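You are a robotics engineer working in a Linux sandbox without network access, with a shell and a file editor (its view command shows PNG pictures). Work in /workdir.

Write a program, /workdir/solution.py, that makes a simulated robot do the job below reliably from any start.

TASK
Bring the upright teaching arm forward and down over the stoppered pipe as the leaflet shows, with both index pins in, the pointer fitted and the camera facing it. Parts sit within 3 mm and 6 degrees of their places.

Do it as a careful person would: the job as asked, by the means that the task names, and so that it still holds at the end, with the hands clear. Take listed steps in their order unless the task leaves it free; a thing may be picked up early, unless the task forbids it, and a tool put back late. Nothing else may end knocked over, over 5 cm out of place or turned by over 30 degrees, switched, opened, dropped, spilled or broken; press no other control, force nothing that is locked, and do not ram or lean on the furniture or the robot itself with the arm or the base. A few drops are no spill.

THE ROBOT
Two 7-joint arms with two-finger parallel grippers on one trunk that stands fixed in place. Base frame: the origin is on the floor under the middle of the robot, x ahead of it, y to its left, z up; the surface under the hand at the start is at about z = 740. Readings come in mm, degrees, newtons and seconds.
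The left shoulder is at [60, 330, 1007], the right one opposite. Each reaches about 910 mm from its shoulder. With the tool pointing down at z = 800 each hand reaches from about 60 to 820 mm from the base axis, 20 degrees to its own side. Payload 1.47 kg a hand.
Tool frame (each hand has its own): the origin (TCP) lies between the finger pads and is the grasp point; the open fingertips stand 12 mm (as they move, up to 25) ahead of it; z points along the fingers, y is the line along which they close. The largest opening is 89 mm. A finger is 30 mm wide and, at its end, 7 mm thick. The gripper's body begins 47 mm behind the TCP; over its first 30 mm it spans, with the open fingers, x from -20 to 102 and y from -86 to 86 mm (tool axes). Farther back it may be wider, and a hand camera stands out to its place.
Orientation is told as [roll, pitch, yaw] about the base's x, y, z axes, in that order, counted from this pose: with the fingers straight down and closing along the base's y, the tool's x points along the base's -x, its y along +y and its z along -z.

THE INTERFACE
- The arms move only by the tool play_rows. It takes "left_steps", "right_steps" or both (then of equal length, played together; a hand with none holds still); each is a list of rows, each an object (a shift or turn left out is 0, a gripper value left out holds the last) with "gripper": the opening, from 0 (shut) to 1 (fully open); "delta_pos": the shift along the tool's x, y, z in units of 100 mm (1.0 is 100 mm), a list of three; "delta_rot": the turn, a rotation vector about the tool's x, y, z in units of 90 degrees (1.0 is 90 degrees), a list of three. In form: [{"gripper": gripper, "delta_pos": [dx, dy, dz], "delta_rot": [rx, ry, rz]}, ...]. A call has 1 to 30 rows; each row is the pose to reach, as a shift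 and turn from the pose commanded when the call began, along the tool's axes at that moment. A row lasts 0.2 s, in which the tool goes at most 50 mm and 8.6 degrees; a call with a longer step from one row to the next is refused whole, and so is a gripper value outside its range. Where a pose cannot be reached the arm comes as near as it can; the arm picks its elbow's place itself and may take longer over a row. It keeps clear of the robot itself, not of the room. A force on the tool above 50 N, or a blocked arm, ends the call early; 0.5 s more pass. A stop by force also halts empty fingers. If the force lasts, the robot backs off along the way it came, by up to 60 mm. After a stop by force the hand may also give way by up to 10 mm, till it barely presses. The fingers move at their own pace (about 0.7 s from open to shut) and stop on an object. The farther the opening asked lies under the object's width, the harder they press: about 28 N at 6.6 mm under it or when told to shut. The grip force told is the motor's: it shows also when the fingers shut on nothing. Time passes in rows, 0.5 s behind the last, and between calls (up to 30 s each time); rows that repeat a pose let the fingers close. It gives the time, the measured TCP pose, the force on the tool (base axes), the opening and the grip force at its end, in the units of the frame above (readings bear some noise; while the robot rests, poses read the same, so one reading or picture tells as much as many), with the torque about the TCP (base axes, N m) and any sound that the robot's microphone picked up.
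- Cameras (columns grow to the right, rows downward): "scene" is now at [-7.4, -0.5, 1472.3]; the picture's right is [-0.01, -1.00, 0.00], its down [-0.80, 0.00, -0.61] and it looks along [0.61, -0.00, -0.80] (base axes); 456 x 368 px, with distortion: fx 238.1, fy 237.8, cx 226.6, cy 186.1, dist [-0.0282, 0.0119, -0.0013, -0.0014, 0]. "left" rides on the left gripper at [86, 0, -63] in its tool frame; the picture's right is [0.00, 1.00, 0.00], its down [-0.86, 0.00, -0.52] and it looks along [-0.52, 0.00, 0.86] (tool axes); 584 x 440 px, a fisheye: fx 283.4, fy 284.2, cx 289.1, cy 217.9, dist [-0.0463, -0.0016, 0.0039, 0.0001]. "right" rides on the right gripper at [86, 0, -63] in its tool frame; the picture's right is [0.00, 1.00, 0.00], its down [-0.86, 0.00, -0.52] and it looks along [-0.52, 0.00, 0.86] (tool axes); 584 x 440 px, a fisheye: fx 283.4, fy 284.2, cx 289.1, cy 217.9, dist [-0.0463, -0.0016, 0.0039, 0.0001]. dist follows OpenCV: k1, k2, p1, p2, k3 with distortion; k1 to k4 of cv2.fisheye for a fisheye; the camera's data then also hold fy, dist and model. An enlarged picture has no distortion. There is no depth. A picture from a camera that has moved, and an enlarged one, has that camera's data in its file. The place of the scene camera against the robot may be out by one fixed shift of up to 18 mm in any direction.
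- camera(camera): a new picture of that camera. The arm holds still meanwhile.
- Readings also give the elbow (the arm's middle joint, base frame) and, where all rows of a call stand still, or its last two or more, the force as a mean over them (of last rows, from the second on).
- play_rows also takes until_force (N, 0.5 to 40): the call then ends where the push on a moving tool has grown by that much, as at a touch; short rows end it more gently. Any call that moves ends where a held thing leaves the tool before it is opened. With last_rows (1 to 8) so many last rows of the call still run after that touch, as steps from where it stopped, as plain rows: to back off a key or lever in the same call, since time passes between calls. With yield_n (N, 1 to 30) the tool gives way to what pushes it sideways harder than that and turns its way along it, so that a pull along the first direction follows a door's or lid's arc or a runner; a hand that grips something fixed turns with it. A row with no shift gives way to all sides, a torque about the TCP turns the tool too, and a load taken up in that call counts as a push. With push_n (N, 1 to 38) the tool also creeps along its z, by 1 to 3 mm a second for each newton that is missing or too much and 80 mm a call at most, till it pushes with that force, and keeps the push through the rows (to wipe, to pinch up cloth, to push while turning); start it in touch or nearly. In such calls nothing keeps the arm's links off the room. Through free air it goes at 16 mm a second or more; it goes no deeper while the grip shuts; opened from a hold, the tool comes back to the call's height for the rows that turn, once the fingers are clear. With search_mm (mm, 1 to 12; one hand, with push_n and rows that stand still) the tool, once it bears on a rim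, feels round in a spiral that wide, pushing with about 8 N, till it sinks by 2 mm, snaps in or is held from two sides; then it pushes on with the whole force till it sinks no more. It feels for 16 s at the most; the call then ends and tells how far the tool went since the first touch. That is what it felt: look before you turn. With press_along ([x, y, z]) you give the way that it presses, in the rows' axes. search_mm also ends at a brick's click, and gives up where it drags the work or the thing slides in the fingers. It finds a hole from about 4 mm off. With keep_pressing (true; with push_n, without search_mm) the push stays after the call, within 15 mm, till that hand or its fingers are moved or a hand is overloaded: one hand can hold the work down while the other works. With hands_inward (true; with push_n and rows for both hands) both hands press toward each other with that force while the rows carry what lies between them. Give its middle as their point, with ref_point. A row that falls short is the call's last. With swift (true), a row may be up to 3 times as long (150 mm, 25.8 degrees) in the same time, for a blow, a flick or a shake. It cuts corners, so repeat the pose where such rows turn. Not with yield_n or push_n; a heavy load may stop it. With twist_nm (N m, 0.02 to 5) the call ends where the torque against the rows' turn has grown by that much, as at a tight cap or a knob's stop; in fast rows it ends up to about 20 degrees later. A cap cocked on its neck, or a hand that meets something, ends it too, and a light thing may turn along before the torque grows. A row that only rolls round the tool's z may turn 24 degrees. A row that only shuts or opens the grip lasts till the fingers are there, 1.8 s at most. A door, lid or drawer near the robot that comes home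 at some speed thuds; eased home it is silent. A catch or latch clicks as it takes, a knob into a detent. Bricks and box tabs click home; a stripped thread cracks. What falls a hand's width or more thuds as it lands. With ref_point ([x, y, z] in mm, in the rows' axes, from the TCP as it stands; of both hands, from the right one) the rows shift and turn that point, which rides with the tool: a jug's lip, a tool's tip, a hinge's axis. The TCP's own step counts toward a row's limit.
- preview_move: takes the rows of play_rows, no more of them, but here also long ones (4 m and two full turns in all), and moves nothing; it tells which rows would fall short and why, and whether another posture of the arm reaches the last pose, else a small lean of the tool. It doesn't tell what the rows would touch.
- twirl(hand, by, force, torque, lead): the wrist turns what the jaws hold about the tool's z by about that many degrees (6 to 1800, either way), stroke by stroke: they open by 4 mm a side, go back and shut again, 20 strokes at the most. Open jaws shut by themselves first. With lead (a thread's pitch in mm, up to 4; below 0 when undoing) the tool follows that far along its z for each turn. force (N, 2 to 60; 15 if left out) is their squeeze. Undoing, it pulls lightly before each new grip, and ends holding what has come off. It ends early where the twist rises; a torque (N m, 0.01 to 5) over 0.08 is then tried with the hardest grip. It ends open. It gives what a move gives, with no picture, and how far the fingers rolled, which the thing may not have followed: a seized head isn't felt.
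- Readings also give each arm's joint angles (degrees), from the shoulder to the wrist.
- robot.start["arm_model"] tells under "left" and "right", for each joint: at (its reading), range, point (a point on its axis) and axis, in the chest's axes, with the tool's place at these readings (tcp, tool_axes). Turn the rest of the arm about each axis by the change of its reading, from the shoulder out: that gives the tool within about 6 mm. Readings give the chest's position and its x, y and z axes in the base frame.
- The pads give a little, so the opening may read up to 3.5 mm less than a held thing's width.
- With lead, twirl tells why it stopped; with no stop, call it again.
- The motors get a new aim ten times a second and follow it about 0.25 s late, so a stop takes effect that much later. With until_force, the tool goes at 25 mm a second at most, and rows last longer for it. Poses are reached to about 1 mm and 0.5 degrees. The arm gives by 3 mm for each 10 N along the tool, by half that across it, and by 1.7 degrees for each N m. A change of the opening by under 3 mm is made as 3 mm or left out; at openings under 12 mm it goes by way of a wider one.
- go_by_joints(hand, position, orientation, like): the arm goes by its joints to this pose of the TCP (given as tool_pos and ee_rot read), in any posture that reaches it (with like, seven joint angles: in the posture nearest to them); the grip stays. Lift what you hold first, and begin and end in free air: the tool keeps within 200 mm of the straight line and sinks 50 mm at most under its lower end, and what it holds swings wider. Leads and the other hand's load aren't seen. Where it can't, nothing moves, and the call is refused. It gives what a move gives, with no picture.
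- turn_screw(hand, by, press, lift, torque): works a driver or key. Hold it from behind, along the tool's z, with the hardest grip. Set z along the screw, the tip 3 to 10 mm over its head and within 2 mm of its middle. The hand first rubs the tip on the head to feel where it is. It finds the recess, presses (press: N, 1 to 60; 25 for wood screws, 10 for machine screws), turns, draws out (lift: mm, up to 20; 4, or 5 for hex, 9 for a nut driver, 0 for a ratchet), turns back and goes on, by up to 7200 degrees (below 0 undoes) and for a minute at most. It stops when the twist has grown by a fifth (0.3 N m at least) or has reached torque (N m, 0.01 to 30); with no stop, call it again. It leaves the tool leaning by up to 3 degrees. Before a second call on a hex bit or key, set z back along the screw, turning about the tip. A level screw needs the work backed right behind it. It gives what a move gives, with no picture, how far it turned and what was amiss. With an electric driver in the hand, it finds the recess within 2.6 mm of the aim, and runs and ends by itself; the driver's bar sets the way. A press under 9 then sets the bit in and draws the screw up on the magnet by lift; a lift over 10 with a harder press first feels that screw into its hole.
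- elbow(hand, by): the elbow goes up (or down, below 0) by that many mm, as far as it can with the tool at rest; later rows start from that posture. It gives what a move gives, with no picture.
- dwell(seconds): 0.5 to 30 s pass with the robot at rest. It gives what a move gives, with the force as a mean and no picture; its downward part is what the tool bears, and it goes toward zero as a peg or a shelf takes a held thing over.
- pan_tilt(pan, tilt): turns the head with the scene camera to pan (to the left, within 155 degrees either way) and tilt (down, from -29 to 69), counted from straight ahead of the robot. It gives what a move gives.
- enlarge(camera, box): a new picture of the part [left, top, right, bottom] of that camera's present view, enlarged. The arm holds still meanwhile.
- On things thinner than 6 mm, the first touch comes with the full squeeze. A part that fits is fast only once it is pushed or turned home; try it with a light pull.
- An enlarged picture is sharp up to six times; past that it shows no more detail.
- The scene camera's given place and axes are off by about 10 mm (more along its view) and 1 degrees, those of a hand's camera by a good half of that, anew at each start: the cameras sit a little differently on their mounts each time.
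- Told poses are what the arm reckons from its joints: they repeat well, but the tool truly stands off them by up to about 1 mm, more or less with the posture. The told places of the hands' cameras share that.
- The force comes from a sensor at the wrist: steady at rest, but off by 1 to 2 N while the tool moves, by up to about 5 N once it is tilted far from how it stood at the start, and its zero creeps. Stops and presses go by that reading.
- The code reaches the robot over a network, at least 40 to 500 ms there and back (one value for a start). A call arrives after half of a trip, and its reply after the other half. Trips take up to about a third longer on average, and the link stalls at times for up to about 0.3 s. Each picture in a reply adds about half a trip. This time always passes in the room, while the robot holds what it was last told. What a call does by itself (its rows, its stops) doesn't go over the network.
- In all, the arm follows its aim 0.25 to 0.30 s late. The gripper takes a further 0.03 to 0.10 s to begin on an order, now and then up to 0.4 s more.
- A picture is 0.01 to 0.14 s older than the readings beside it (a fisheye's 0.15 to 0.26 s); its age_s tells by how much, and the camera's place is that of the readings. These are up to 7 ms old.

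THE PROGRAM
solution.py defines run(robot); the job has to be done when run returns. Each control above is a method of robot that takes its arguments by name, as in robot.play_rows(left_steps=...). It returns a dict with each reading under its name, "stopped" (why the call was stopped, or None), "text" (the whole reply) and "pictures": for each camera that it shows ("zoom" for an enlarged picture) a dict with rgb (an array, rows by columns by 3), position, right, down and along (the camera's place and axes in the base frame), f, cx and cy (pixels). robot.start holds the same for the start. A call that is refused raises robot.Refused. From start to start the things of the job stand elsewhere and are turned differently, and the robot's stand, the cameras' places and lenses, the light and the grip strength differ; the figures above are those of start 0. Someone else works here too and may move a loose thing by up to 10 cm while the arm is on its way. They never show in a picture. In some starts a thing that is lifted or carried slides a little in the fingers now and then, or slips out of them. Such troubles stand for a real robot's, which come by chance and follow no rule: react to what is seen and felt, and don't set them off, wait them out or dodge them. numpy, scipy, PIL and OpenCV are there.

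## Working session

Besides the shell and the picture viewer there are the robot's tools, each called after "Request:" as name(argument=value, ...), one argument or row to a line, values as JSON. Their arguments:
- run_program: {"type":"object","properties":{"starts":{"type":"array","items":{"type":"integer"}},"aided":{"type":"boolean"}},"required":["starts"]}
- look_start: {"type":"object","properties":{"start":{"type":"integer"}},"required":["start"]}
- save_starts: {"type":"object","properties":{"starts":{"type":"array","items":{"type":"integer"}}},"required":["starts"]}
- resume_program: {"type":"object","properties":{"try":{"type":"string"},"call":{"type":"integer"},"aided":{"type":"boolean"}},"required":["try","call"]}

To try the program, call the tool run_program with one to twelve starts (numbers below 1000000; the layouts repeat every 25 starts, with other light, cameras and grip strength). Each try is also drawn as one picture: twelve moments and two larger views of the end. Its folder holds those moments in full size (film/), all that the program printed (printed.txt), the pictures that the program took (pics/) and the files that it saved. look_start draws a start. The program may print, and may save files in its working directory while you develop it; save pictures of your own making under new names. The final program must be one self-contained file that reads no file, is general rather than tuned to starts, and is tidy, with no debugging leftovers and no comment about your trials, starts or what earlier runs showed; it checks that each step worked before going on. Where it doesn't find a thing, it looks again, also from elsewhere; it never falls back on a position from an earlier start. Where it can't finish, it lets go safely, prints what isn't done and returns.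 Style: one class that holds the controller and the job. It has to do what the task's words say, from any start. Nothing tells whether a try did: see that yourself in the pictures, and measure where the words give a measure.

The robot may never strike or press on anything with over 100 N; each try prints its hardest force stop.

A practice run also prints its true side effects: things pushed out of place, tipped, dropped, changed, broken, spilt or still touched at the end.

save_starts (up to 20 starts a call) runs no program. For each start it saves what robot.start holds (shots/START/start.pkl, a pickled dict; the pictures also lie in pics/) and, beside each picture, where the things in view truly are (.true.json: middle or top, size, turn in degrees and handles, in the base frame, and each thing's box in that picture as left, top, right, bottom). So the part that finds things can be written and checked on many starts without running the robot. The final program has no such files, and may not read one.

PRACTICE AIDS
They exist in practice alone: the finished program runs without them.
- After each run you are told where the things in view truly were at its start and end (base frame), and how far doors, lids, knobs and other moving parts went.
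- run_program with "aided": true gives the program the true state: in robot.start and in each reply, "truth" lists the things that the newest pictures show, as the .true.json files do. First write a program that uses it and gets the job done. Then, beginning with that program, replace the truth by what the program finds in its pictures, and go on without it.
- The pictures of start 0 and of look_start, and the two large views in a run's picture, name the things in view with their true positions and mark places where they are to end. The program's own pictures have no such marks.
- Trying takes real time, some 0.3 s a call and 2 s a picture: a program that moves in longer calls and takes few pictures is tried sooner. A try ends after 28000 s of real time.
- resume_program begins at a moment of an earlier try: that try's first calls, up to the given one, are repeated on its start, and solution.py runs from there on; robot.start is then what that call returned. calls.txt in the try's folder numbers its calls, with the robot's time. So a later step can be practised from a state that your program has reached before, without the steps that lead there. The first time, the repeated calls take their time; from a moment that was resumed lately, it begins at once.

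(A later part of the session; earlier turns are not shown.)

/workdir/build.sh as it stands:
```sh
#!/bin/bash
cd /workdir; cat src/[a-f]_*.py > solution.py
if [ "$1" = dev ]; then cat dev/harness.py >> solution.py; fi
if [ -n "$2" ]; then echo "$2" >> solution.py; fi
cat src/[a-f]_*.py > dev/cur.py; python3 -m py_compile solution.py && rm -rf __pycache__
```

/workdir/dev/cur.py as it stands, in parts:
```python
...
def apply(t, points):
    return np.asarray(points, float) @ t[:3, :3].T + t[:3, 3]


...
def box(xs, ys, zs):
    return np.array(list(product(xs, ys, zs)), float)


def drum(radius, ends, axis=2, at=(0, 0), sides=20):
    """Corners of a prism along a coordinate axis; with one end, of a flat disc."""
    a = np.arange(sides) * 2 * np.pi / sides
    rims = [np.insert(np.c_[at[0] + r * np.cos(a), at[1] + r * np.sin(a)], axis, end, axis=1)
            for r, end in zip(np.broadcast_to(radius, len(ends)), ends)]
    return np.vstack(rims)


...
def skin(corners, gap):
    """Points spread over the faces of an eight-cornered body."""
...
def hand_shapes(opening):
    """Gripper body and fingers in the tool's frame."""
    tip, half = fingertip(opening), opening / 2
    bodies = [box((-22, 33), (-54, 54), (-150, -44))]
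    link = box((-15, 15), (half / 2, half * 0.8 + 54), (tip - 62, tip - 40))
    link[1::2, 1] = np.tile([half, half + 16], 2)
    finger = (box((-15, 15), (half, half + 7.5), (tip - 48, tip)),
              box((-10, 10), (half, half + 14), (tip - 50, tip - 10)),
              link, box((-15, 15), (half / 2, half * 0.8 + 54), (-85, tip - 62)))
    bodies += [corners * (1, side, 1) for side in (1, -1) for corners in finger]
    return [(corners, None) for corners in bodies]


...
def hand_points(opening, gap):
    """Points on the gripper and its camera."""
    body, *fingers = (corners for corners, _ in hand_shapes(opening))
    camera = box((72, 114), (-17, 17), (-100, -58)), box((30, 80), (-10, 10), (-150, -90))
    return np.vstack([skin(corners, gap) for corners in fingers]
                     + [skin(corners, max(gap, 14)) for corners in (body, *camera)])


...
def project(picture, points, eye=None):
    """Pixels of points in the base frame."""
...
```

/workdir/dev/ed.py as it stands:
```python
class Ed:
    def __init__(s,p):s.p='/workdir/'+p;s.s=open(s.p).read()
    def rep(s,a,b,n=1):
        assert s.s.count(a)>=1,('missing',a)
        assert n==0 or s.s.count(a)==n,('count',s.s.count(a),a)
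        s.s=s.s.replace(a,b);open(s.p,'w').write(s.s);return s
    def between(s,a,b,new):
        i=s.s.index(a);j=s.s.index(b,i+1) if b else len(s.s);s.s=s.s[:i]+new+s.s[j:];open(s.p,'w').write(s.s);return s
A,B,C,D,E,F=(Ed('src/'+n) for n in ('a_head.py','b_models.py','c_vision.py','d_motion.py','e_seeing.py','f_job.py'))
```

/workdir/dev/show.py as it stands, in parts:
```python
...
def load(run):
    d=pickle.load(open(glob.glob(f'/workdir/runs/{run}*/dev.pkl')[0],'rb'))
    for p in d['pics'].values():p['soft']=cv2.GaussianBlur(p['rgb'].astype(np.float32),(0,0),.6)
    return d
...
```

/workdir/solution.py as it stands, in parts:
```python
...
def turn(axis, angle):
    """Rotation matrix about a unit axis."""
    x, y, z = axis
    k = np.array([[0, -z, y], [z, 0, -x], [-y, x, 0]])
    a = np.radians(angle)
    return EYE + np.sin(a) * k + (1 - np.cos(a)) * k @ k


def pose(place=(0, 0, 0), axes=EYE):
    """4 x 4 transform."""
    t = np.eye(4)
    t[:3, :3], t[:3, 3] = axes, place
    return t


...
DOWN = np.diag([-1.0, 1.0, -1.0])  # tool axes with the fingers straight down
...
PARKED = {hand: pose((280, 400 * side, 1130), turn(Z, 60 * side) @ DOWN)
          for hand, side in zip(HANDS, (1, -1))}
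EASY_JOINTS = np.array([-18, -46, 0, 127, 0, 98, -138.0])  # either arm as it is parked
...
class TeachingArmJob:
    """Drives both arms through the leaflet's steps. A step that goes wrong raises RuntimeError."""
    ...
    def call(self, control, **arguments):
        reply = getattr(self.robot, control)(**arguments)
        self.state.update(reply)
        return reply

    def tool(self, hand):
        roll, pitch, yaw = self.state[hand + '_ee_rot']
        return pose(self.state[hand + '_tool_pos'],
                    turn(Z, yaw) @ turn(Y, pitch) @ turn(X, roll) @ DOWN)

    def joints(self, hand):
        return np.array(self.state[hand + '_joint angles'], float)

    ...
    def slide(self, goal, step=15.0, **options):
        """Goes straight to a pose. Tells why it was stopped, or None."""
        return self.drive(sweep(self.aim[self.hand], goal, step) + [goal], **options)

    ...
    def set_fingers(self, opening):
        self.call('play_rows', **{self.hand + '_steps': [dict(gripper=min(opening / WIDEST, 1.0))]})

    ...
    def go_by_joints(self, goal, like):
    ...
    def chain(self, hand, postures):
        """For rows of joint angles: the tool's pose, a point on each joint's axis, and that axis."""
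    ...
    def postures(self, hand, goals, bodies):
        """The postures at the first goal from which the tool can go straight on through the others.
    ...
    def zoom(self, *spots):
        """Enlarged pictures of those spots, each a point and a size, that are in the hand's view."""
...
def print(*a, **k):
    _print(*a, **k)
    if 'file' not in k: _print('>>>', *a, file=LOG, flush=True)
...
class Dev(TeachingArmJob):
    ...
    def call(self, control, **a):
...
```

```bash
cd /workdir && sed -n 95,104p runs/046_start234/calls.txt | cut -c1-330; sed -n 120,140p dev/harness.py
```

```text
95 175.9 s go_by_joints
96 177.4 s go_by_joints
97 179.0 s go_by_joints
98 180.6 s go_by_joints
99 182.4 s go_by_joints
100 183.9 s go_by_joints
101 185.4 s go_by_joints
102 186.7 s go_by_joints
103 188.0 s play_rows
104 188.2 s enlarge
        if run[:3] in AUTO and 'STEP install %s call' % word in text:
            n = int(text.split('STEP install %s call ' % word)[1].split()[0])
            st = pickle.load(open(f.replace('log.txt', 'dev.pkl'), 'rb'))['states'][n]['state']
            if abs(st['t'] - robot.start['t']) < 3 and norm(np.subtract(st['right_tool_pos'], robot.start['right_tool_pos'])) < 1.5: RESUME = (run, n)
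AUTO = None
def run(robot):
    if AUTO: auto(robot, AUTO[0]); log('resumed', RESUME); assert RESUME
    job = make(robot); t0 = time.time()
    try:
        job.work()
    except Exception:
        log(traceback.format_exc()); _print(traceback.format_exc()[-900:])
    finally:
        _print('real %.0fs, robot %.0fs, %d calls' % (time.time() - t0, job.state['t'], job.n))
        pickle.dump(dict(pics={p['n']: slim(p) for p in job.pics}, fits=job.fits, states=job.states, eye=job.eye, told_eye=job.told_eye, kit=job.kit, first=getattr(job, 'first', 0), lens={h: slim(p) for h, p in job.lens.items()}), open('dev.pkl', 'wb'))
```

```bash
cd /workdir && cat src/[a-f]_*.py > solution.py && cat >> solution.py <<'X'

import pickle
def run(robot):
    np.set_printoptions(precision=1, suppress=True, linewidth=200)
    d = pickle.load(open('/workdir/runs/046_start234/dev.pkl', 'rb')); st = d['states'][94]
    job = TeachingArmJob.__new__(TeachingArmJob); job.__dict__.update(st); job.robot = robot; job.state.update(robot.start)
    def tang():
        r = robot.camera(camera='scene')
        return [t['now'] for t in r['truth'] if 'now' in t]
    print(tang())
    J = np.array([[54, 38, -11, 84, -12, 49, -117], [42, 62, -10, 45, 10, 74, -136],[36, 24, -7, 85, 2, 71, -130],[33, -14, -9, 126, -2, 68, -125]], float)
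    qs = [J[0], J[1]] + list(np.linspace(J[1], J[2], 9)[1:]) + [J[3]]
    for q in qs:
        t = job.chain('left', q[None])[0][0]
        job.go_by_joints(t, q)
        print(job.tool('left')[:3, 3], job.joints('left'), job.state['left_force'], tang())
X
echo ok
```

```text
ok
```

Request:
resume_program(
  try="046_start234",
  call=95,
  aided=true,
)

```text
start 234: the program ran to its end; ended at 191 s after 23 calls; force stops 0; side effects: none; picture: runs/047_start234/film.png
truly, at the start (base frame, mm): index pin middle [443.0, -36.0, 748.0], turned -111.0 degrees; index pin middle [460.0, 37.0, 748.0], turned -62.0 degrees; practice pipe middle [617.0, 221.0, 758.0], turned -75.0 degrees; pipe stopper middle [674.0, 174.0, 748.0], turned 9.0 degrees; mast camera middle [677.0, -274.0, 752.0], turned 43.0 degrees; teach pointer middle [524.0, -294.0, 797.0], turned -68.0 degrees; teaching wrist middle [627.0, 60.0, 1039.0], turned to -0.0 degrees (shut -10.0, open 95.0); teaching forearm middle [657.0, 60.0, 973.0], turned to -0.0 degrees (shut -10.0, open 95.0); teaching upper arm middle [628.0, 60.0, 896.0], turned to -0.0 degrees (shut -10.0, open 55.0); tool holder middle [555.0, -282.0, 754.0], turned -68.0 degrees; top tool cabinet drawer middle [660.0, 950.0, 872.0], slid to 0.0 (shut 0.0, open 375.0); microfibre cloth middle [747.0, 949.0, 963.0], its own corners [[917.0, 1114.0, 964.0], [593.0, 1116.0, 963.0], [585.0, 794.0, 964.0], [908.0, 791.0, 963.0]], 100% lying open
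truly, at the end (base frame, mm): index pin middle [443.0, -36.0, 748.0], turned -111.0 degrees; index pin middle [460.0, 37.0, 748.0], turned -62.0 degrees; practice pipe middle [623.0, -105.0, 770.0], turned -2.0 degrees; pipe stopper middle [674.0, 174.0, 748.0], turned 9.0 degrees; mast camera middle [677.0, -274.0, 752.0], turned 43.0 degrees; teach pointer middle [524.0, -294.0, 797.0], turned -68.0 degrees; teaching wrist middle [627.0, 75.0, 1038.0], turned to -0.5 degrees (shut -10.0, open 95.0); teaching upper arm middle [628.0, 62.0, 896.0], turned to -1.3 degrees (shut -10.0, open 55.0); teaching forearm middle [657.0, 67.0, 972.0], turned to -5.4 degrees (shut -10.0, open 95.0)
truly, parts that move: teaching wrist turns from -10 (shut) to 95 (open) degrees: -0 at the start, -0.5 to -0 on the way, -0.5 at the end; teaching forearm turns from -10 (shut) to 95 (open) degrees: -0 at the start, -5.4 to -0 on the way, -5.4 at the end; teaching upper arm turns from -10 (shut) to 55 (open) degrees: -0 at the start, -1.3 to -0 on the way, -1.3 at the end; top tool cabinet drawer slides from 0 (shut) to 375 (open) mm: 0 at the start, 0 to 0 on the way, 0 at the end
[-0.0, -0.0, -0.0]
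[ 563.2 -114.7  870.5] [  54.1   38.   -11.1   84.1  -12.    48.9 -116.8] [0.3, 0.3, 0.3] [-0.0, -0.0, -0.0]
[ 616.3 -106.9  828.4] [  42.2   62.2  -10.3   44.6   10.1   74.4 -135.9] [0.0, 0.3, 0.4] [-0.0, -0.0, -0.0]
[618.1 -90.5 849.9] [  41.9   57.1  -10.8   50.4    9.8   73.4 -135.5] [-0.2, 0.5, 0.4] [-0.0, -0.0]
[617.9 -74.  870.6] [  39.9   52.5   -8.1   54.8    7.1   73.4 -134. ] [-0.1, 0.3, 0.1] [-0.0, -0.0]
[614.9 -56.  889.8] [  39.6   47.4   -8.6   60.7    6.8   72.4 -133.7] [0.0, 0.3, 0.3] [-0.0, -0.0]
[610.7 -39.  909. ] [  37.6   42.9   -6.3   64.9    4.6   72.6 -132.6] [0.1, 0.2, 0.5] [-0.0, -0.0, -0.0]
[603.6 -21.3 925.8] [  37.2   38.3   -6.7   70.     4.5   72.1 -131.9] [0.2, 0.4, 0.4] [-0.0, -0.0, -0.0]
[595.1  -3.2 941.6] [  37.2   33.6   -7.3   74.9    3.6   71.8 -131.4] [0.1, 0.5, 0.2] [-0.0, -0.0, -0.0]
[584.8  14.6 956.3] [  35.2   28.7   -5.1   80.1    1.6   71.2 -130.1] [-0.1, 0.5, 0.4] [-0.0, -0.0]
[572.5  31.4 970.2] [  34.9   24.1   -5.4   84.7    1.2   71.1 -129.5] [0.2, -1.9, 1.4] [-4.8, -1.3]
[429.8 171.2 999.5] [  31.5  -14.    -7.7  126.1   -1.7   67.9 -125.3] [0.2, 0.3, 0.3] [-0.5, -1.3, -5.4]
```

```bash
cd /workdir && ls runs/047_start234/pics runs/047_start234/film; cat dev/show.py
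```

```text
runs/047_start234/film:
00_0s.png
01_19s.png
02_37s.png
03_61s.png
04_85s.png
05_105s.png
06_128s.png
07_176s.png
08_180s.png
09_184s.png
10_188s.png
11_191s.png

runs/047_start234/pics:
119_scene.json
119_scene.png
121_scene.json
121_scene.png
123_scene.json
123_scene.png
125_scene.json
125_scene.png
127_scene.json
127_scene.png
129_scene.json
129_scene.png
131_scene.json
131_scene.png
133_scene.json
133_scene.png
135_scene.json
135_scene.png
137_scene.json
137_scene.png
139_scene.json
139_scene.png
141_scene.json
141_scene.png
# usage: show.py run fitindex... (fN) or picture numbers (pN); writes m.png
import sys,pickle,glob
exec(open('/workdir/dev/cur.py').read())
np.set_printoptions(precision=2,suppress=True,linewidth=200)
def load(run):
    d=pickle.load(open(glob.glob(f'/workdir/runs/{run}*/dev.pkl')[0],'rb'))
    for p in d['pics'].values():p['soft']=cv2.GaussianBlur(p['rgb'].astype(np.float32),(0,0),.6)
    return d
def tile(f,ims,cols):
    h=max(i.shape[0] for i in ims);w=max(i.shape[1] for i in ims);M=np.zeros((-(-len(ims)//cols)*h,min(cols,len(ims))*w,3),np.uint8)
    for k,i in enumerate(ims):M[k//cols*h:k//cols*h+i.shape[0],k%cols*w:k%cols*w+i.shape[1]]=i
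    cv2.imwrite(f,M[...,::-1])
def overlay(p,shapes,label='',sc=1):
    im=cv2.resize(p['rgb'],None,fx=sc,fy=sc,interpolation=cv2.INTER_AREA if sc<1 else cv2.INTER_CUBIC)
    if shapes:
        m=outline(p,p['eye'],shapes,[solid(c) for c,_ in shapes])
        if len(m['size']):
            e,f=find_edges(p,m,shapes,.8);ok=f&(norm(e-m['pixel'],axis=1)*m['size']<np.maximum(.5,.8*m['size']))
            for u,g in zip(m['pixel'],ok):cv2.circle(im,tuple(((u+.5)*sc-.5).round().astype(int).tolist()),1,(0,255,0) if g else(255,0,255),-1)
    im=np.ascontiguousarray(im if p['camera']=='scene' else im[::-1,::-1]);cv2.putText(im,label,(3,13),0,.5,(255,255,0));return im
def job_for(d,kit=None,angles=None,fitted=()):
    j=TeachingArmJob.__new__(TeachingArmJob);j.kit=d['kit'] if kit is None else kit;j.angles=np.zeros(3) if angles is None else angles;j.fitted=fitted if isinstance(fitted,dict) else {n:pose() for n in fitted};j.leaflet=[];j.holder=[];j.loose=[]
    for s in d['states'].values():j.leaflet=s['leaflet'] or j.leaflet
    return j
def fit_shapes(d,F,out=None):
    kit,angles,places,_=out or F['out'];j=job_for(d,fitted=F['fitted'])
    return [s for t,pl in zip(F['things'],places) for s in moved(pl,PARTS[t[0]]['shapes'])]+[(c,col if any(F['kit_spread']) else None) for c,col in kit_shapes(kit,angles)]+j.fitted_shapes(kit,angles,F['but'])
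if __name__=='__main__':
    ims=[];sc=.75;cols=4
    for a in sys.argv[1:]:
        if a[0]=='s':sc=float(a[1:])
        elif a[0]=='c':cols=int(a[1:])
        elif a[0]=='f':
            F=d['fits'][int(a[1:])]
            ims+=[overlay(d['pics'][n],fit_shapes(d,F),f'{run} {a} {F["who"]} p{n}',sc) for n in F['pics']]
        elif a[0]=='k':ims.append(overlay(d['pics'][int(a[1:])],kit_shapes(d['kit'],np.zeros(3))+[(c,'plain') for c,_ in job_for(d).leaflet],a,sc))
        elif a[0]=='p':ims.append(overlay(d['pics'][int(a[1:])],[],f'{run} {a}',sc))
        else:run=a;d=load(a)
    tile('/workdir/m.png',ims,cols)
```

```bash
cd /workdir && python3 -c "
import cv2,numpy as np
ims=[cv2.resize(cv2.imread('runs/047_start234/pics/%d_scene.png'%n)[60:260,120:340],None,fx=3,fy=3,interpolation=cv2.INTER_CUBIC) for n in (137,139)]
f=cv2.imread('runs/047_start234/film/10_188s.png');print(f.shape)
f=cv2.resize(f,(int(f.shape[1]*600/f.shape[0]),600))
cv2.imwrite('m.png',np.hstack(ims+[f]))"
```

```text
(400, 640, 3)
```

View /workdir/m.png

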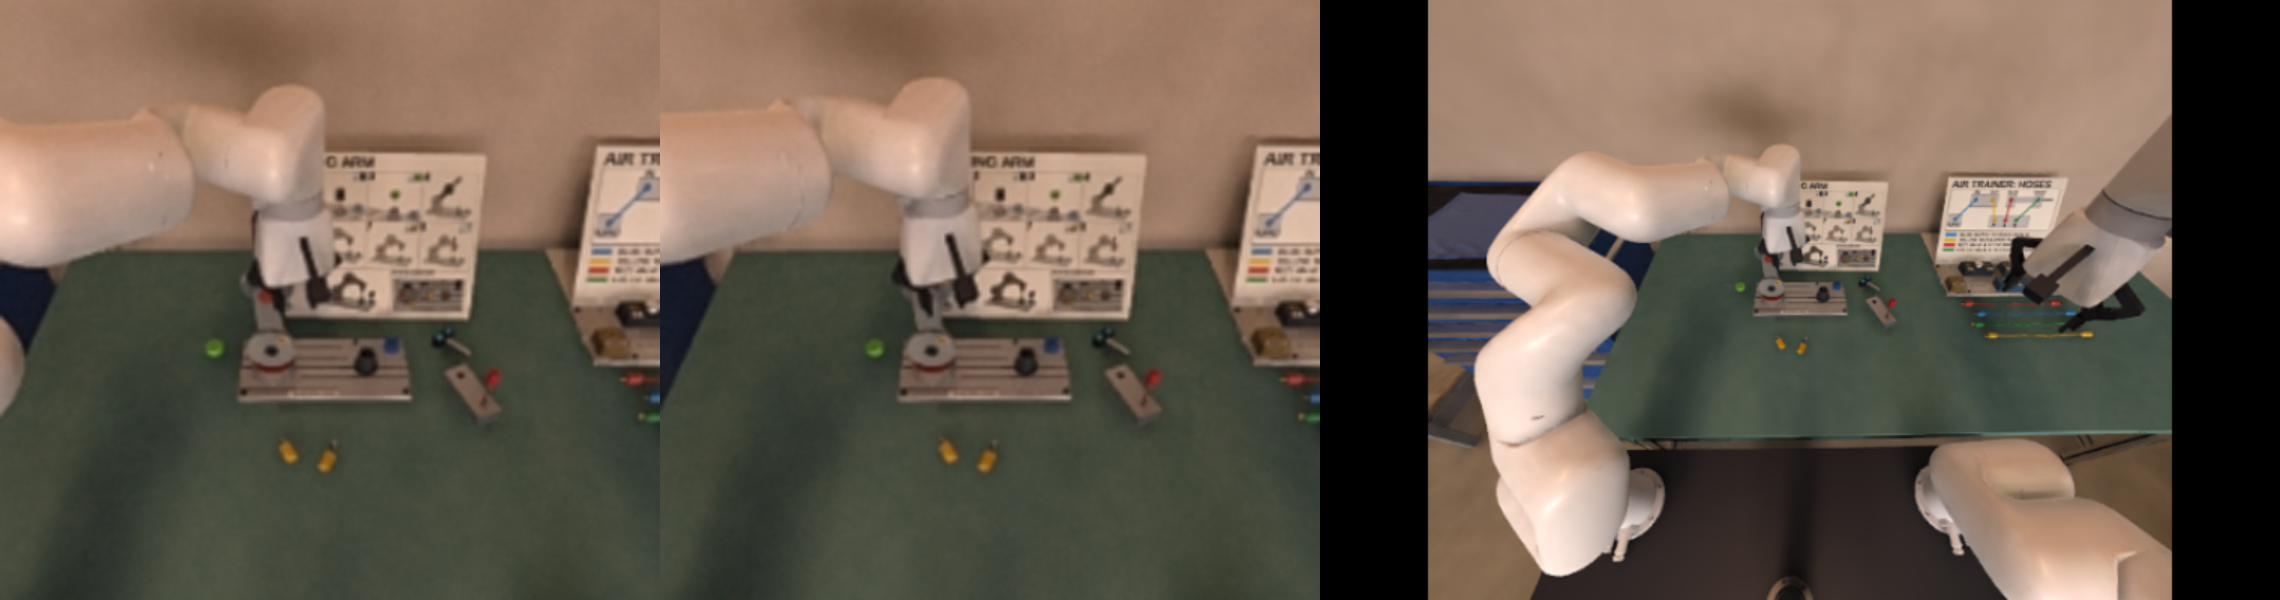

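```bash
cd /workdir && cat src/c_vision.py | sed -n 1,80p; grep -n "def look_from" -A32 src/e_seeing.py; grep -n "def snap" -B22 -A25 src/e_seeing.py | head -80
```

```text
# ---------------------------------------------------------------------------------- pictures

# How the logarithms of red, green and blue step up at the edge of a shape of each colour.
TINTS = {'dark': (0, -1, 0), 'yellow': (1, 0, -1), 'red': (1, -1, 0), 'warm': (1, -1, 0),
         'lime': (0, 1, -1), 'blue': (-1, 0, 1), 'cyan': (-1, 1, 0)}

# The kit's pose, its angles and some things' places, as fitted to pictures; then, for each thing,
# for the kit's base and for its links, the share of its outline that lies on edges.
Fit = namedtuple('Fit', 'kit angles places shares')


def best_fit(fits, enough, margin=0):
    """The first fit in which the first thing has a share that is enough, or else the best one.

    A later fit counts as better only if it is so by the margin.
    """
    best = None
    for fit in fits:
        if best is None or fit.shares[0] > best.shares[0] + margin:
            best = fit
        if best.shares[0] > enough:
            break
    return best


def told_pose(shot):
    return pose(shot['position'], np.transpose([shot['right'], shot['down'], shot['along']]))


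def project(picture, points, eye=None):
    """Pixels of points in the base frame."""
    eye = picture['eye'] if eye is None else eye
    x, y, z = ((np.atleast_2d(points) - eye[:3, 3]) @ eye[:3, :3]).T
    if picture.get('model') == 'fisheye':
        off = np.hypot(x, y) + 1e-9
        angle = np.minimum(np.arctan2(off, z), 1.5)
        scale = angle * np.polyval([*picture['dist'][::-1], 1], angle ** 2) / off
    else:
        scale = 1 / np.maximum(z, 1e-3)
    return np.c_[picture['f'] * x * scale + picture['cx'],
                 picture.get('fy', picture['f']) * y * scale + picture['cy']]


def on_level(picture, pixels, height):
    """Where the rays of these pixels meet a level; far away if they don't."""
    flat = (np.atleast_2d(pixels) - (picture['cx'], picture['cy'])) / (
        picture['f'], picture.get('fy', picture['f']))
    rays = np.c_[flat, np.ones(len(flat))]
    if picture.get('model') == 'fisheye':
        angle = off = norm(flat, axis=1) + 1e-9
        for _ in range(6):
            angle = off / np.polyval([*picture['dist'][::-1], 1], angle ** 2)
        rays = np.c_[flat * (np.sin(angle) / off)[:, None], np.cos(angle)]
    rays = rays @ picture['eye'][:3, :3].T
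    origin = picture['eye'][:3, 3]
    return origin + rays * (abs(origin[2] - height) / np.maximum(-rays[:, 2:], 1e-3))


def in_view(picture, pixels):
    rows, columns = picture['rgb'].shape[:2]
    inside = within(pixels, ((4, 4), (columns - 5, rows - 5)))
    if picture.get('model') == 'fisheye':
        inside &= norm(pixels - (picture['cx'], picture['cy']), axis=1) < 0.92 * picture['f']
    return inside


def colour_masks(picture):
    """Which pixels have the colours of the parts and of the bench's mat."""
    if 'masks' not in picture:
        soft = cv2.GaussianBlur(picture['soft'], (0, 0), 0.5 if 'model' in picture else 1.5)
        red, green, blue = np.log(soft + 10).transpose(2, 0, 1)
        warm, sunny = red - green, green - blue
        masks = dict(yellow=(sunny > 0.75) & (warm > 0.05), lime=(sunny > 0.6) & (warm < -0.08),
                     red=(warm > 0.6) & (sunny < 0.6), blue=(sunny < -0.17) & (warm < -0.12),
                     cyan=(warm < -0.3) & (abs(sunny + 0.03) < 0.14))
        plain = ~np.any(list(masks.values()), axis=0)
        masks['mat'] = plain & (sunny - warm > 0.17) & (warm < 0)
        level = np.median(green[masks['mat']]) if masks['mat'].mean() > 0.02 else 4.6
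        dim = level - green
        masks['dark'] = plain & (dim > 0.15) & (sunny - warm < 0.1 + 0.15 * dim) | masks['cyan']
29:    def look_from(self, target, heading, slant, distance):
30-        """Points the hand's camera at a spot of the kit's frame. Tells whether it could."""
31-        hand = self.hand
32-        axes = turn(Z, heading) @ turn(Y, 31 - slant) @ DOWN
33-        eye = pose(axes=axes) @ self.eye[hand]
34-        spot, view = apply(self.kit, target), pose(-eye[:3, 2] * distance - eye[:3, 3], axes)
35-        hinge = unit(np.cross(Z, self.shoulder(hand) - spot))
36-        points, bodies = self.hull(WIDEST), self.obstacles(hand)
37-        for lean in (0, 8, 16):
38-            goal = pose(spot, turn(hinge, lean) @ self.kit[:3, :3]) @ view
39-            route = (clearance(apply(goal, points), bodies) > 20
40-                     and self.route(hand, self.joints(hand), [goal], points, bodies))
41-            if route:
42-                self.travel(route, WIDEST)
43-                return True
44-        return False
45-
46-    def spot_kit(self, picture):
47-        """The kit's pose as one picture shows it, or None.
48-
49-        The fit starts from the blue socket and the red turntable, and from where the kit is thought to be.
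50-        """
51-        masks, best = colour_masks(picture), (0.4, None)
52-        guesses = [] if self.kit is None else [self.kit @ pose((0, y, 0)) for y in (0, -10, 10)]
53-        sockets, turntables = (
54-            [on_level(picture, centre, TABLE + height)[0, :2] for centre, area, _ in blobs(masks[colour])]
55-            for colour, height in (('blue', 23), ('red', 38)))
56-        for socket, rim in product(sockets, turntables):
57-            line = socket - rim - 28 * unit(rim - picture['eye'][:2, 3])
58-            yaw = np.degrees(np.arctan2(line[1], line[0]) - np.arctan2(SOCKET[1], SOCKET[0]))
59-            if abs(norm(line) - norm(SOCKET)) < 25 and abs(yaw) < 45:
60-                guesses.append(pose((*socket, TABLE), turn(Z, yaw)) @ pose((-SOCKET[0], -SOCKET[1], 0)))
61-        for guess in guesses:
1-    # -------------------------------------------------------------------------------- seeing
2-
3-    def develop(self, camera, shot):
4-        """A picture with its camera's pose and the fingers that block its view."""
5-        picture = dict(shot, camera=camera, cx=shot['cx'] - 0.5, cy=shot['cy'] - 0.5,  # to pixel centres
6-                       soft=cv2.GaussianBlur(shot['rgb'].astype(np.float32), (0, 0), 0.6))
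7-        if camera == 'scene':
8-            return dict(picture, eye=told_pose(shot), fingers=[])
9-        tool = self.tool(camera)
10-        return dict(picture, tool=tool, eye=tool @ self.eye[camera],
11-                    fingers=solids(moved(tool, hand_shapes(self.state[camera + '_opening']))))
12-
13:    def snap(self):
14-        return self.develop(self.hand, self.call('camera', camera=self.hand)['pictures'][self.hand])
15-
16-    def zoom(self, *spots):
17-        """Enlarged pictures of those spots, each a point and a size, that are in the hand's view."""
18-        hand, pictures = self.hand, []
19-        lens, eye = self.lens[hand], self.tool(hand) @ self.eye[hand]
20-        for point, size in spots:
21-            centre = project(lens, point, eye)
22-            if in_view(lens, centre)[0]:
23-                half = np.clip(size / 2 * lens['f'] / norm(point - eye[:3, 3]), 45, 130)
24-                frame = np.clip([centre[0] - half, centre[0] + half], 0, lens['rgb'].shape[1::-1])
25-                reply = self.call('enlarge', camera=hand, box=frame.astype(int).ravel().tolist())
26-                pictures.append(self.develop(hand, reply['pictures']['zoom']))
27-        return pictures
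28-
29-    def look_from(self, target, heading, slant, distance):
30-        """Points the hand's camera at a spot of the kit's frame. Tells whether it could."""
31-        hand = self.hand
32-        axes = turn(Z, heading) @ turn(Y, 31 - slant) @ DOWN
33-        eye = pose(axes=axes) @ self.eye[hand]
34-        spot, view = apply(self.kit, target), pose(-eye[:3, 2] * distance - eye[:3, 3], axes)
35-        hinge = unit(np.cross(Z, self.shoulder(hand) - spot))
36-        points, bodies = self.hull(WIDEST), self.obstacles(hand)
37-        for lean in (0, 8, 16):
38-            goal = pose(spot, turn(hinge, lean) @ self.kit[:3, :3]) @ view
```

```bash
cd /workdir && cat src/[a-f]_*.py > solution.py && cat >> solution.py <<'X'

import pickle
def run(robot):
    np.set_printoptions(precision=1, suppress=True, linewidth=200)
    job = TeachingArmJob(robot)
    job.hand = 'right'; job.go_by_joints(PARKED['right'], EASY_JOINTS)
    axes = turn(Z, 90) @ turn(Y, 31 - 90) @ DOWN
    eye = pose(axes=axes) @ job.eye['right']
    goal = pose(np.array([400, 100, 1090]) - eye[:3, 2] * 330 - eye[:3, 3], axes)
    opts = sorted(job.postures('right', [goal], []), key=lambda o: o[0])
    job.hand = 'left'; g = pose((400, 100, 980), DOWN)
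    job.go_by_joints(g, sorted(job.postures('left', [g], []), key=lambda o: o[0])[0][1]); job.set_fingers(40)
    job.hand = 'right'; job.go_by_joints(goal, opts[0][1]); job.call('dwell', seconds=.5)
    out = []
    for yaw in (0, 30, 60, 90):
        job.hand = 'left'; job.slide(pose((400, 100, 980), turn(Z, yaw) @ DOWN)); job.call('dwell', seconds=.5)
        job.hand = 'right'; p = job.zoom((np.array([400, 100, 1090.]), 300))[0]
        out.append((p, job.tool('left'), job.joints('left')))
    pickle.dump(out, open('hand.pkl', 'wb'))
X
echo ok
```

```text
ok
```

Request:
run_program(
  starts=[0],
  aided=true,
)

```text
start 0: the program ran to its end; ended at 21 s after 17 calls; force stops 0; side effects: none; picture: runs/048_start0/film.png
truly, at the start (base frame, mm): index pin middle [465.0, 4.0, 748.0], turned -79.0 degrees; index pin middle [504.0, -114.0, 748.0], turned -91.0 degrees; practice pipe middle [535.0, 235.0, 758.0], turned 150.0 degrees; pipe stopper middle [761.0, 150.0, 748.0], turned -145.0 degrees; mast camera middle [401.0, -145.0, 752.0], turned -157.0 degrees; teach pointer middle [659.0, -262.0, 797.0], turned -83.0 degrees; teaching wrist middle [627.0, 110.0, 1039.0], turned to -0.0 degrees (shut -10.0, open 95.0); teaching forearm middle [657.0, 110.0, 973.0], turned to -0.0 degrees (shut -10.0, open 95.0); teaching upper arm middle [628.0, 110.0, 896.0], turned to -0.0 degrees (shut -10.0, open 55.0)
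truly, at the end (base frame, mm): index pin middle [465.0, 4.0, 748.0], turned -79.0 degrees; index pin middle [504.0, -114.0, 748.0], turned -91.0 degrees; practice pipe middle [535.0, 235.0, 758.0], turned 150.0 degrees; pipe stopper middle [761.0, 150.0, 748.0], turned -145.0 degrees; mast camera middle [401.0, -145.0, 752.0], turned -157.0 degrees; teach pointer middle [659.0, -262.0, 797.0], turned -83.0 degrees; teaching wrist middle [627.0, 110.0, 1039.0], turned to -0.0 degrees (shut -10.0, open 95.0); teaching upper arm middle [628.0, 110.0, 896.0], turned to -0.0 degrees (shut -10.0, open 55.0); teaching forearm middle [657.0, 110.0, 973.0], turned to -0.0 degrees (shut -10.0, open 95.0)
truly, parts that move: teaching wrist turns from -10 (shut) to 95 (open) degrees: -0 at the start, -0 to -0 on the way, -0 at the end; teaching forearm turns from -10 (shut) to 95 (open) degrees: -0 at the start, -0 to -0 on the way, -0 at the end; teaching upper arm turns from -10 (shut) to 55 (open) degrees: -0 at the start, -0 to -0 on the way, -0 at the end
```

```bash
cd /workdir && cat > /tmp/hand.py <<'X'
import sys,pickle,numpy as np
sys.path.insert(0,'dev')
from cur import *
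out=pickle.load(open('runs/048_start0/hand.pkl','rb'))
ims=[]
for p,t,j in out:
    im=p['rgb'].copy()
    shapes=[c for c,_ in hand_shapes(40)]+[box((72, 114), (-17, 17), (-100, -58)), box((30, 80), (-10, 10), (-150, -90))]
    for c in shapes:
        u=project(p,apply(t,c)).astype(np.int32)
        cv2.polylines(im,[cv2.convexHull(u)],True,(0,255,0),1)
    for z in (-195,-260):
        u=project(p,apply(t,drum(55,(z,)))).astype(np.int32); cv2.polylines(im,[u],True,(255,0,255),1)
    ims.append(im[::-1,::-1])
print([i.shape for i in ims])
cv2.imwrite('m.png',np.vstack([np.hstack(ims[:2]),np.hstack(ims[2:])])[...,::-1])
X
python3 /tmp/hand.py
```

```text
[(584, 584, 3), (584, 584, 3), (584, 584, 3), (584, 584, 3)]
```

View /workdir/m.png

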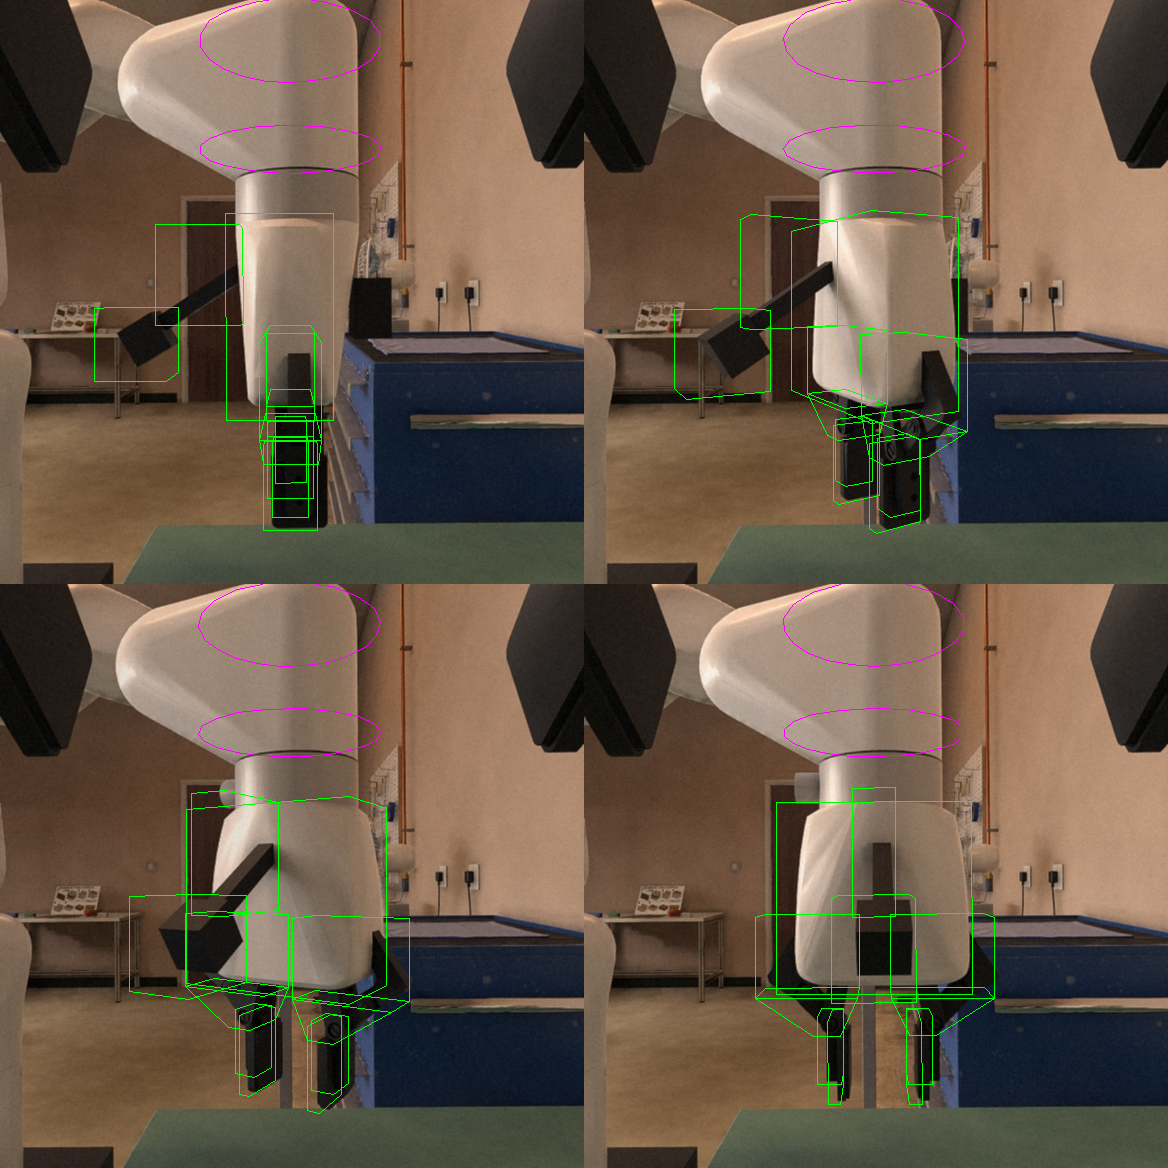

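```bash
cd /workdir && sed -i 's/for yaw in (0, 30, 60, 90):/for yaw in (0, -45, -90, -135):/' solution.py && sed -i "s/job.hand = 'left'; g = pose((400, 100, 980), DOWN)/job.hand = 'left'; g = pose((400, 100, 980), turn(Z, 0) @ DOWN)/" solution.py && python3 - <<'X'
s=open('/workdir/solution.py').read()
s=s.replace("""        job.hand = 'left'; job.slide(pose((400, 100, 980), turn(Z, yaw) @ DOWN)); job.call('dwell', seconds=.5)""","""        job.hand = 'left'; g = pose((400, 100, 980), turn(Z, -yaw) @ DOWN if 0 else turn(Z, yaw) @ DOWN)
        o = sorted(job.postures('left', [g], []), key=lambda o: o[0]); print(yaw, len(o))
        if not o: continue
        job.go_by_joints(g, o[0][1]); job.call('dwell', seconds=.5)""")
s=s.replace("for yaw in (0, -45, -90, -135):","for yaw in (0, -45, -90, -135, 180):")
open('/workdir/solution.py','w').write(s)
X
```

```text
(no output)
```

Request:
run_program(
  starts=[0],
  aided=true,
)

```text
start 0: the program ran to its end; ended at 29 s after 20 calls; force stops 0; side effects: none; picture: runs/049_start0/film.png
truly, at the start (base frame, mm): index pin middle [465.0, 4.0, 748.0], turned -79.0 degrees; index pin middle [504.0, -114.0, 748.0], turned -91.0 degrees; practice pipe middle [535.0, 235.0, 758.0], turned 150.0 degrees; pipe stopper middle [761.0, 150.0, 748.0], turned -145.0 degrees; mast camera middle [401.0, -145.0, 752.0], turned -157.0 degrees; teach pointer middle [659.0, -262.0, 797.0], turned -83.0 degrees; teaching wrist middle [627.0, 110.0, 1039.0], turned to -0.0 degrees (shut -10.0, open 95.0); teaching forearm middle [657.0, 110.0, 973.0], turned to -0.0 degrees (shut -10.0, open 95.0); teaching upper arm middle [628.0, 110.0, 896.0], turned to -0.0 degrees (shut -10.0, open 55.0)
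truly, at the end (base frame, mm): index pin middle [465.0, 4.0, 748.0], turned -79.0 degrees; index pin middle [504.0, -114.0, 748.0], turned -91.0 degrees; practice pipe middle [535.0, 235.0, 758.0], turned 150.0 degrees; pipe stopper middle [761.0, 150.0, 748.0], turned -145.0 degrees; mast camera middle [401.0, -145.0, 752.0], turned -157.0 degrees; teach pointer middle [659.0, -262.0, 797.0], turned -83.0 degrees; teaching wrist middle [627.0, 110.0, 1039.0], turned to -0.0 degrees (shut -10.0, open 95.0); teaching upper arm middle [628.0, 110.0, 896.0], turned to -0.0 degrees (shut -10.0, open 55.0); teaching forearm middle [657.0, 110.0, 973.0], turned to -0.0 degrees (shut -10.0, open 95.0)
truly, parts that move: teaching wrist turns from -10 (shut) to 95 (open) degrees: -0 at the start, -0 to -0 on the way, -0 at the end; teaching forearm turns from -10 (shut) to 95 (open) degrees: -0 at the start, -0 to -0 on the way, -0 at the end; teaching upper arm turns from -10 (shut) to 55 (open) degrees: -0 at the start, -0 to -0 on the way, -0 at the end
0 7
-45 3
-90 7
-135 7
180 7
```

```bash
cd /workdir && cat > /tmp/hand.py <<'X'
import sys,pickle,numpy as np
sys.path.insert(0,'dev')
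from cur import *
out=pickle.load(open('runs/049_start0/hand.pkl','rb'))
ims=[]
for p,t,j in out:
    im=np.clip(255*(p['rgb']/255.)**.6,0,255).astype(np.uint8)
    ims.append(im[::-1,::-1][100:560,60:520])
ims.append(ims[0]*0)
cv2.imwrite('m.png',np.vstack([np.hstack(ims[:3]),np.hstack(ims[3:])])[...,::-1])
X
python3 /tmp/hand.py
```

```text
(no output)
```

View /workdir/m.png

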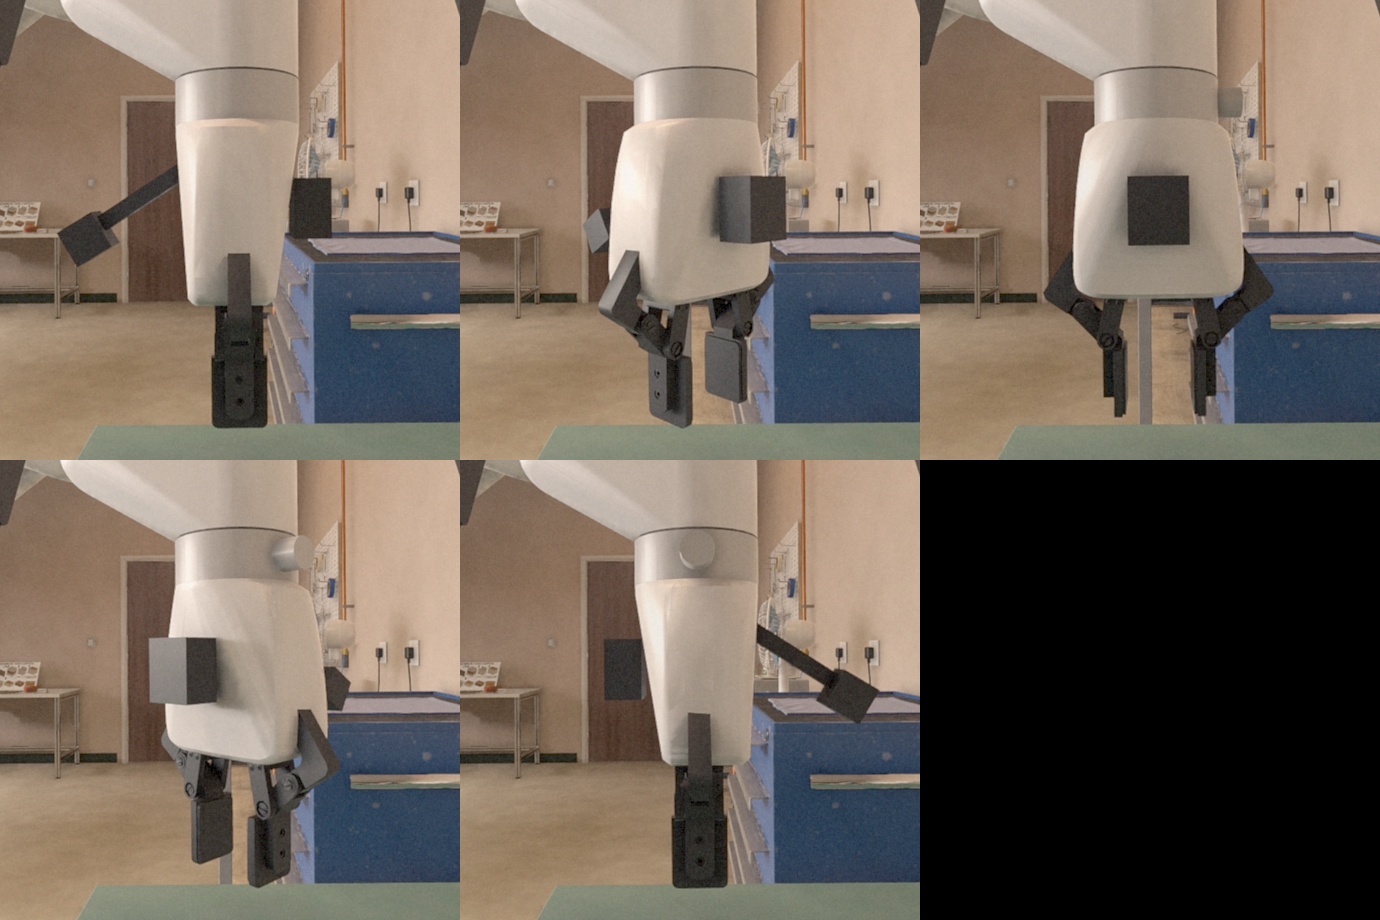

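```bash
cd /workdir && cp -r src dev/src_v7pre && python3 - <<'X'
exec(open('dev/ed.py').read())
B.rep('''    bodies = [box((-22, 33), (-54, 54), (-150, -44))]
''','''    bodies = [box((-21, 33), (-54, 54), (-150, -44))]
    bodies[0][[0, 2], 0] = -36
''')
B.rep('''    """Points on the gripper and its camera."""
    body, *fingers = (corners for corners, _ in hand_shapes(opening))
    camera = box((72, 114), (-17, 17), (-100, -58)), box((30, 80), (-10, 10), (-150, -90))
    return np.vstack([skin(corners, gap) for corners in fingers]
                     + [skin(corners, max(gap, 14)) for corners in (body, *camera)])
''','''    """Points on the gripper, its camera and the block on its back."""
    body, *fingers = (corners for corners, _ in hand_shapes(opening))
    camera = box((72, 114), (-17, 17), (-100, -58)), box((30, 80), (-10, 10), (-150, -90))
    block = box((-54, -26), (-16, 16), (-116, -80))
    return np.vstack([skin(corners, gap) for corners in fingers]
                     + [skin(corners, max(gap, 14)) for corners in (body, block, *camera)])
''')
X
./build.sh; cat > /tmp/hand.py <<'X'
import sys,pickle,numpy as np
sys.path.insert(0,'dev')
from cur import *
out=pickle.load(open('runs/049_start0/hand.pkl','rb'))
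ims=[]
for p,t,j in out:
    im=np.clip(255*(p['rgb']/255.)**.6,0,255).astype(np.uint8)
    shapes=[hand_shapes(40)[0][0],box((-54, -26), (-16, 16), (-116, -80)),box((72, 114), (-17, 17), (-100, -58))]+[c for c,_ in hand_shapes(40)[1::4]]
    for c in shapes:
        u=(project(p,apply(t,c))+(-7,1)).astype(np.int32)
        cv2.polylines(im,[cv2.convexHull(u)],True,(0,255,0),1)
    ims.append(im[::-1,::-1][100:560,60:520])
ims.append(ims[0]*0)
cv2.imwrite('m.png',np.vstack([np.hstack(ims[:3]),np.hstack(ims[3:])])[...,::-1])
X
python3 /tmp/hand.py
```

```text
(no output)
```

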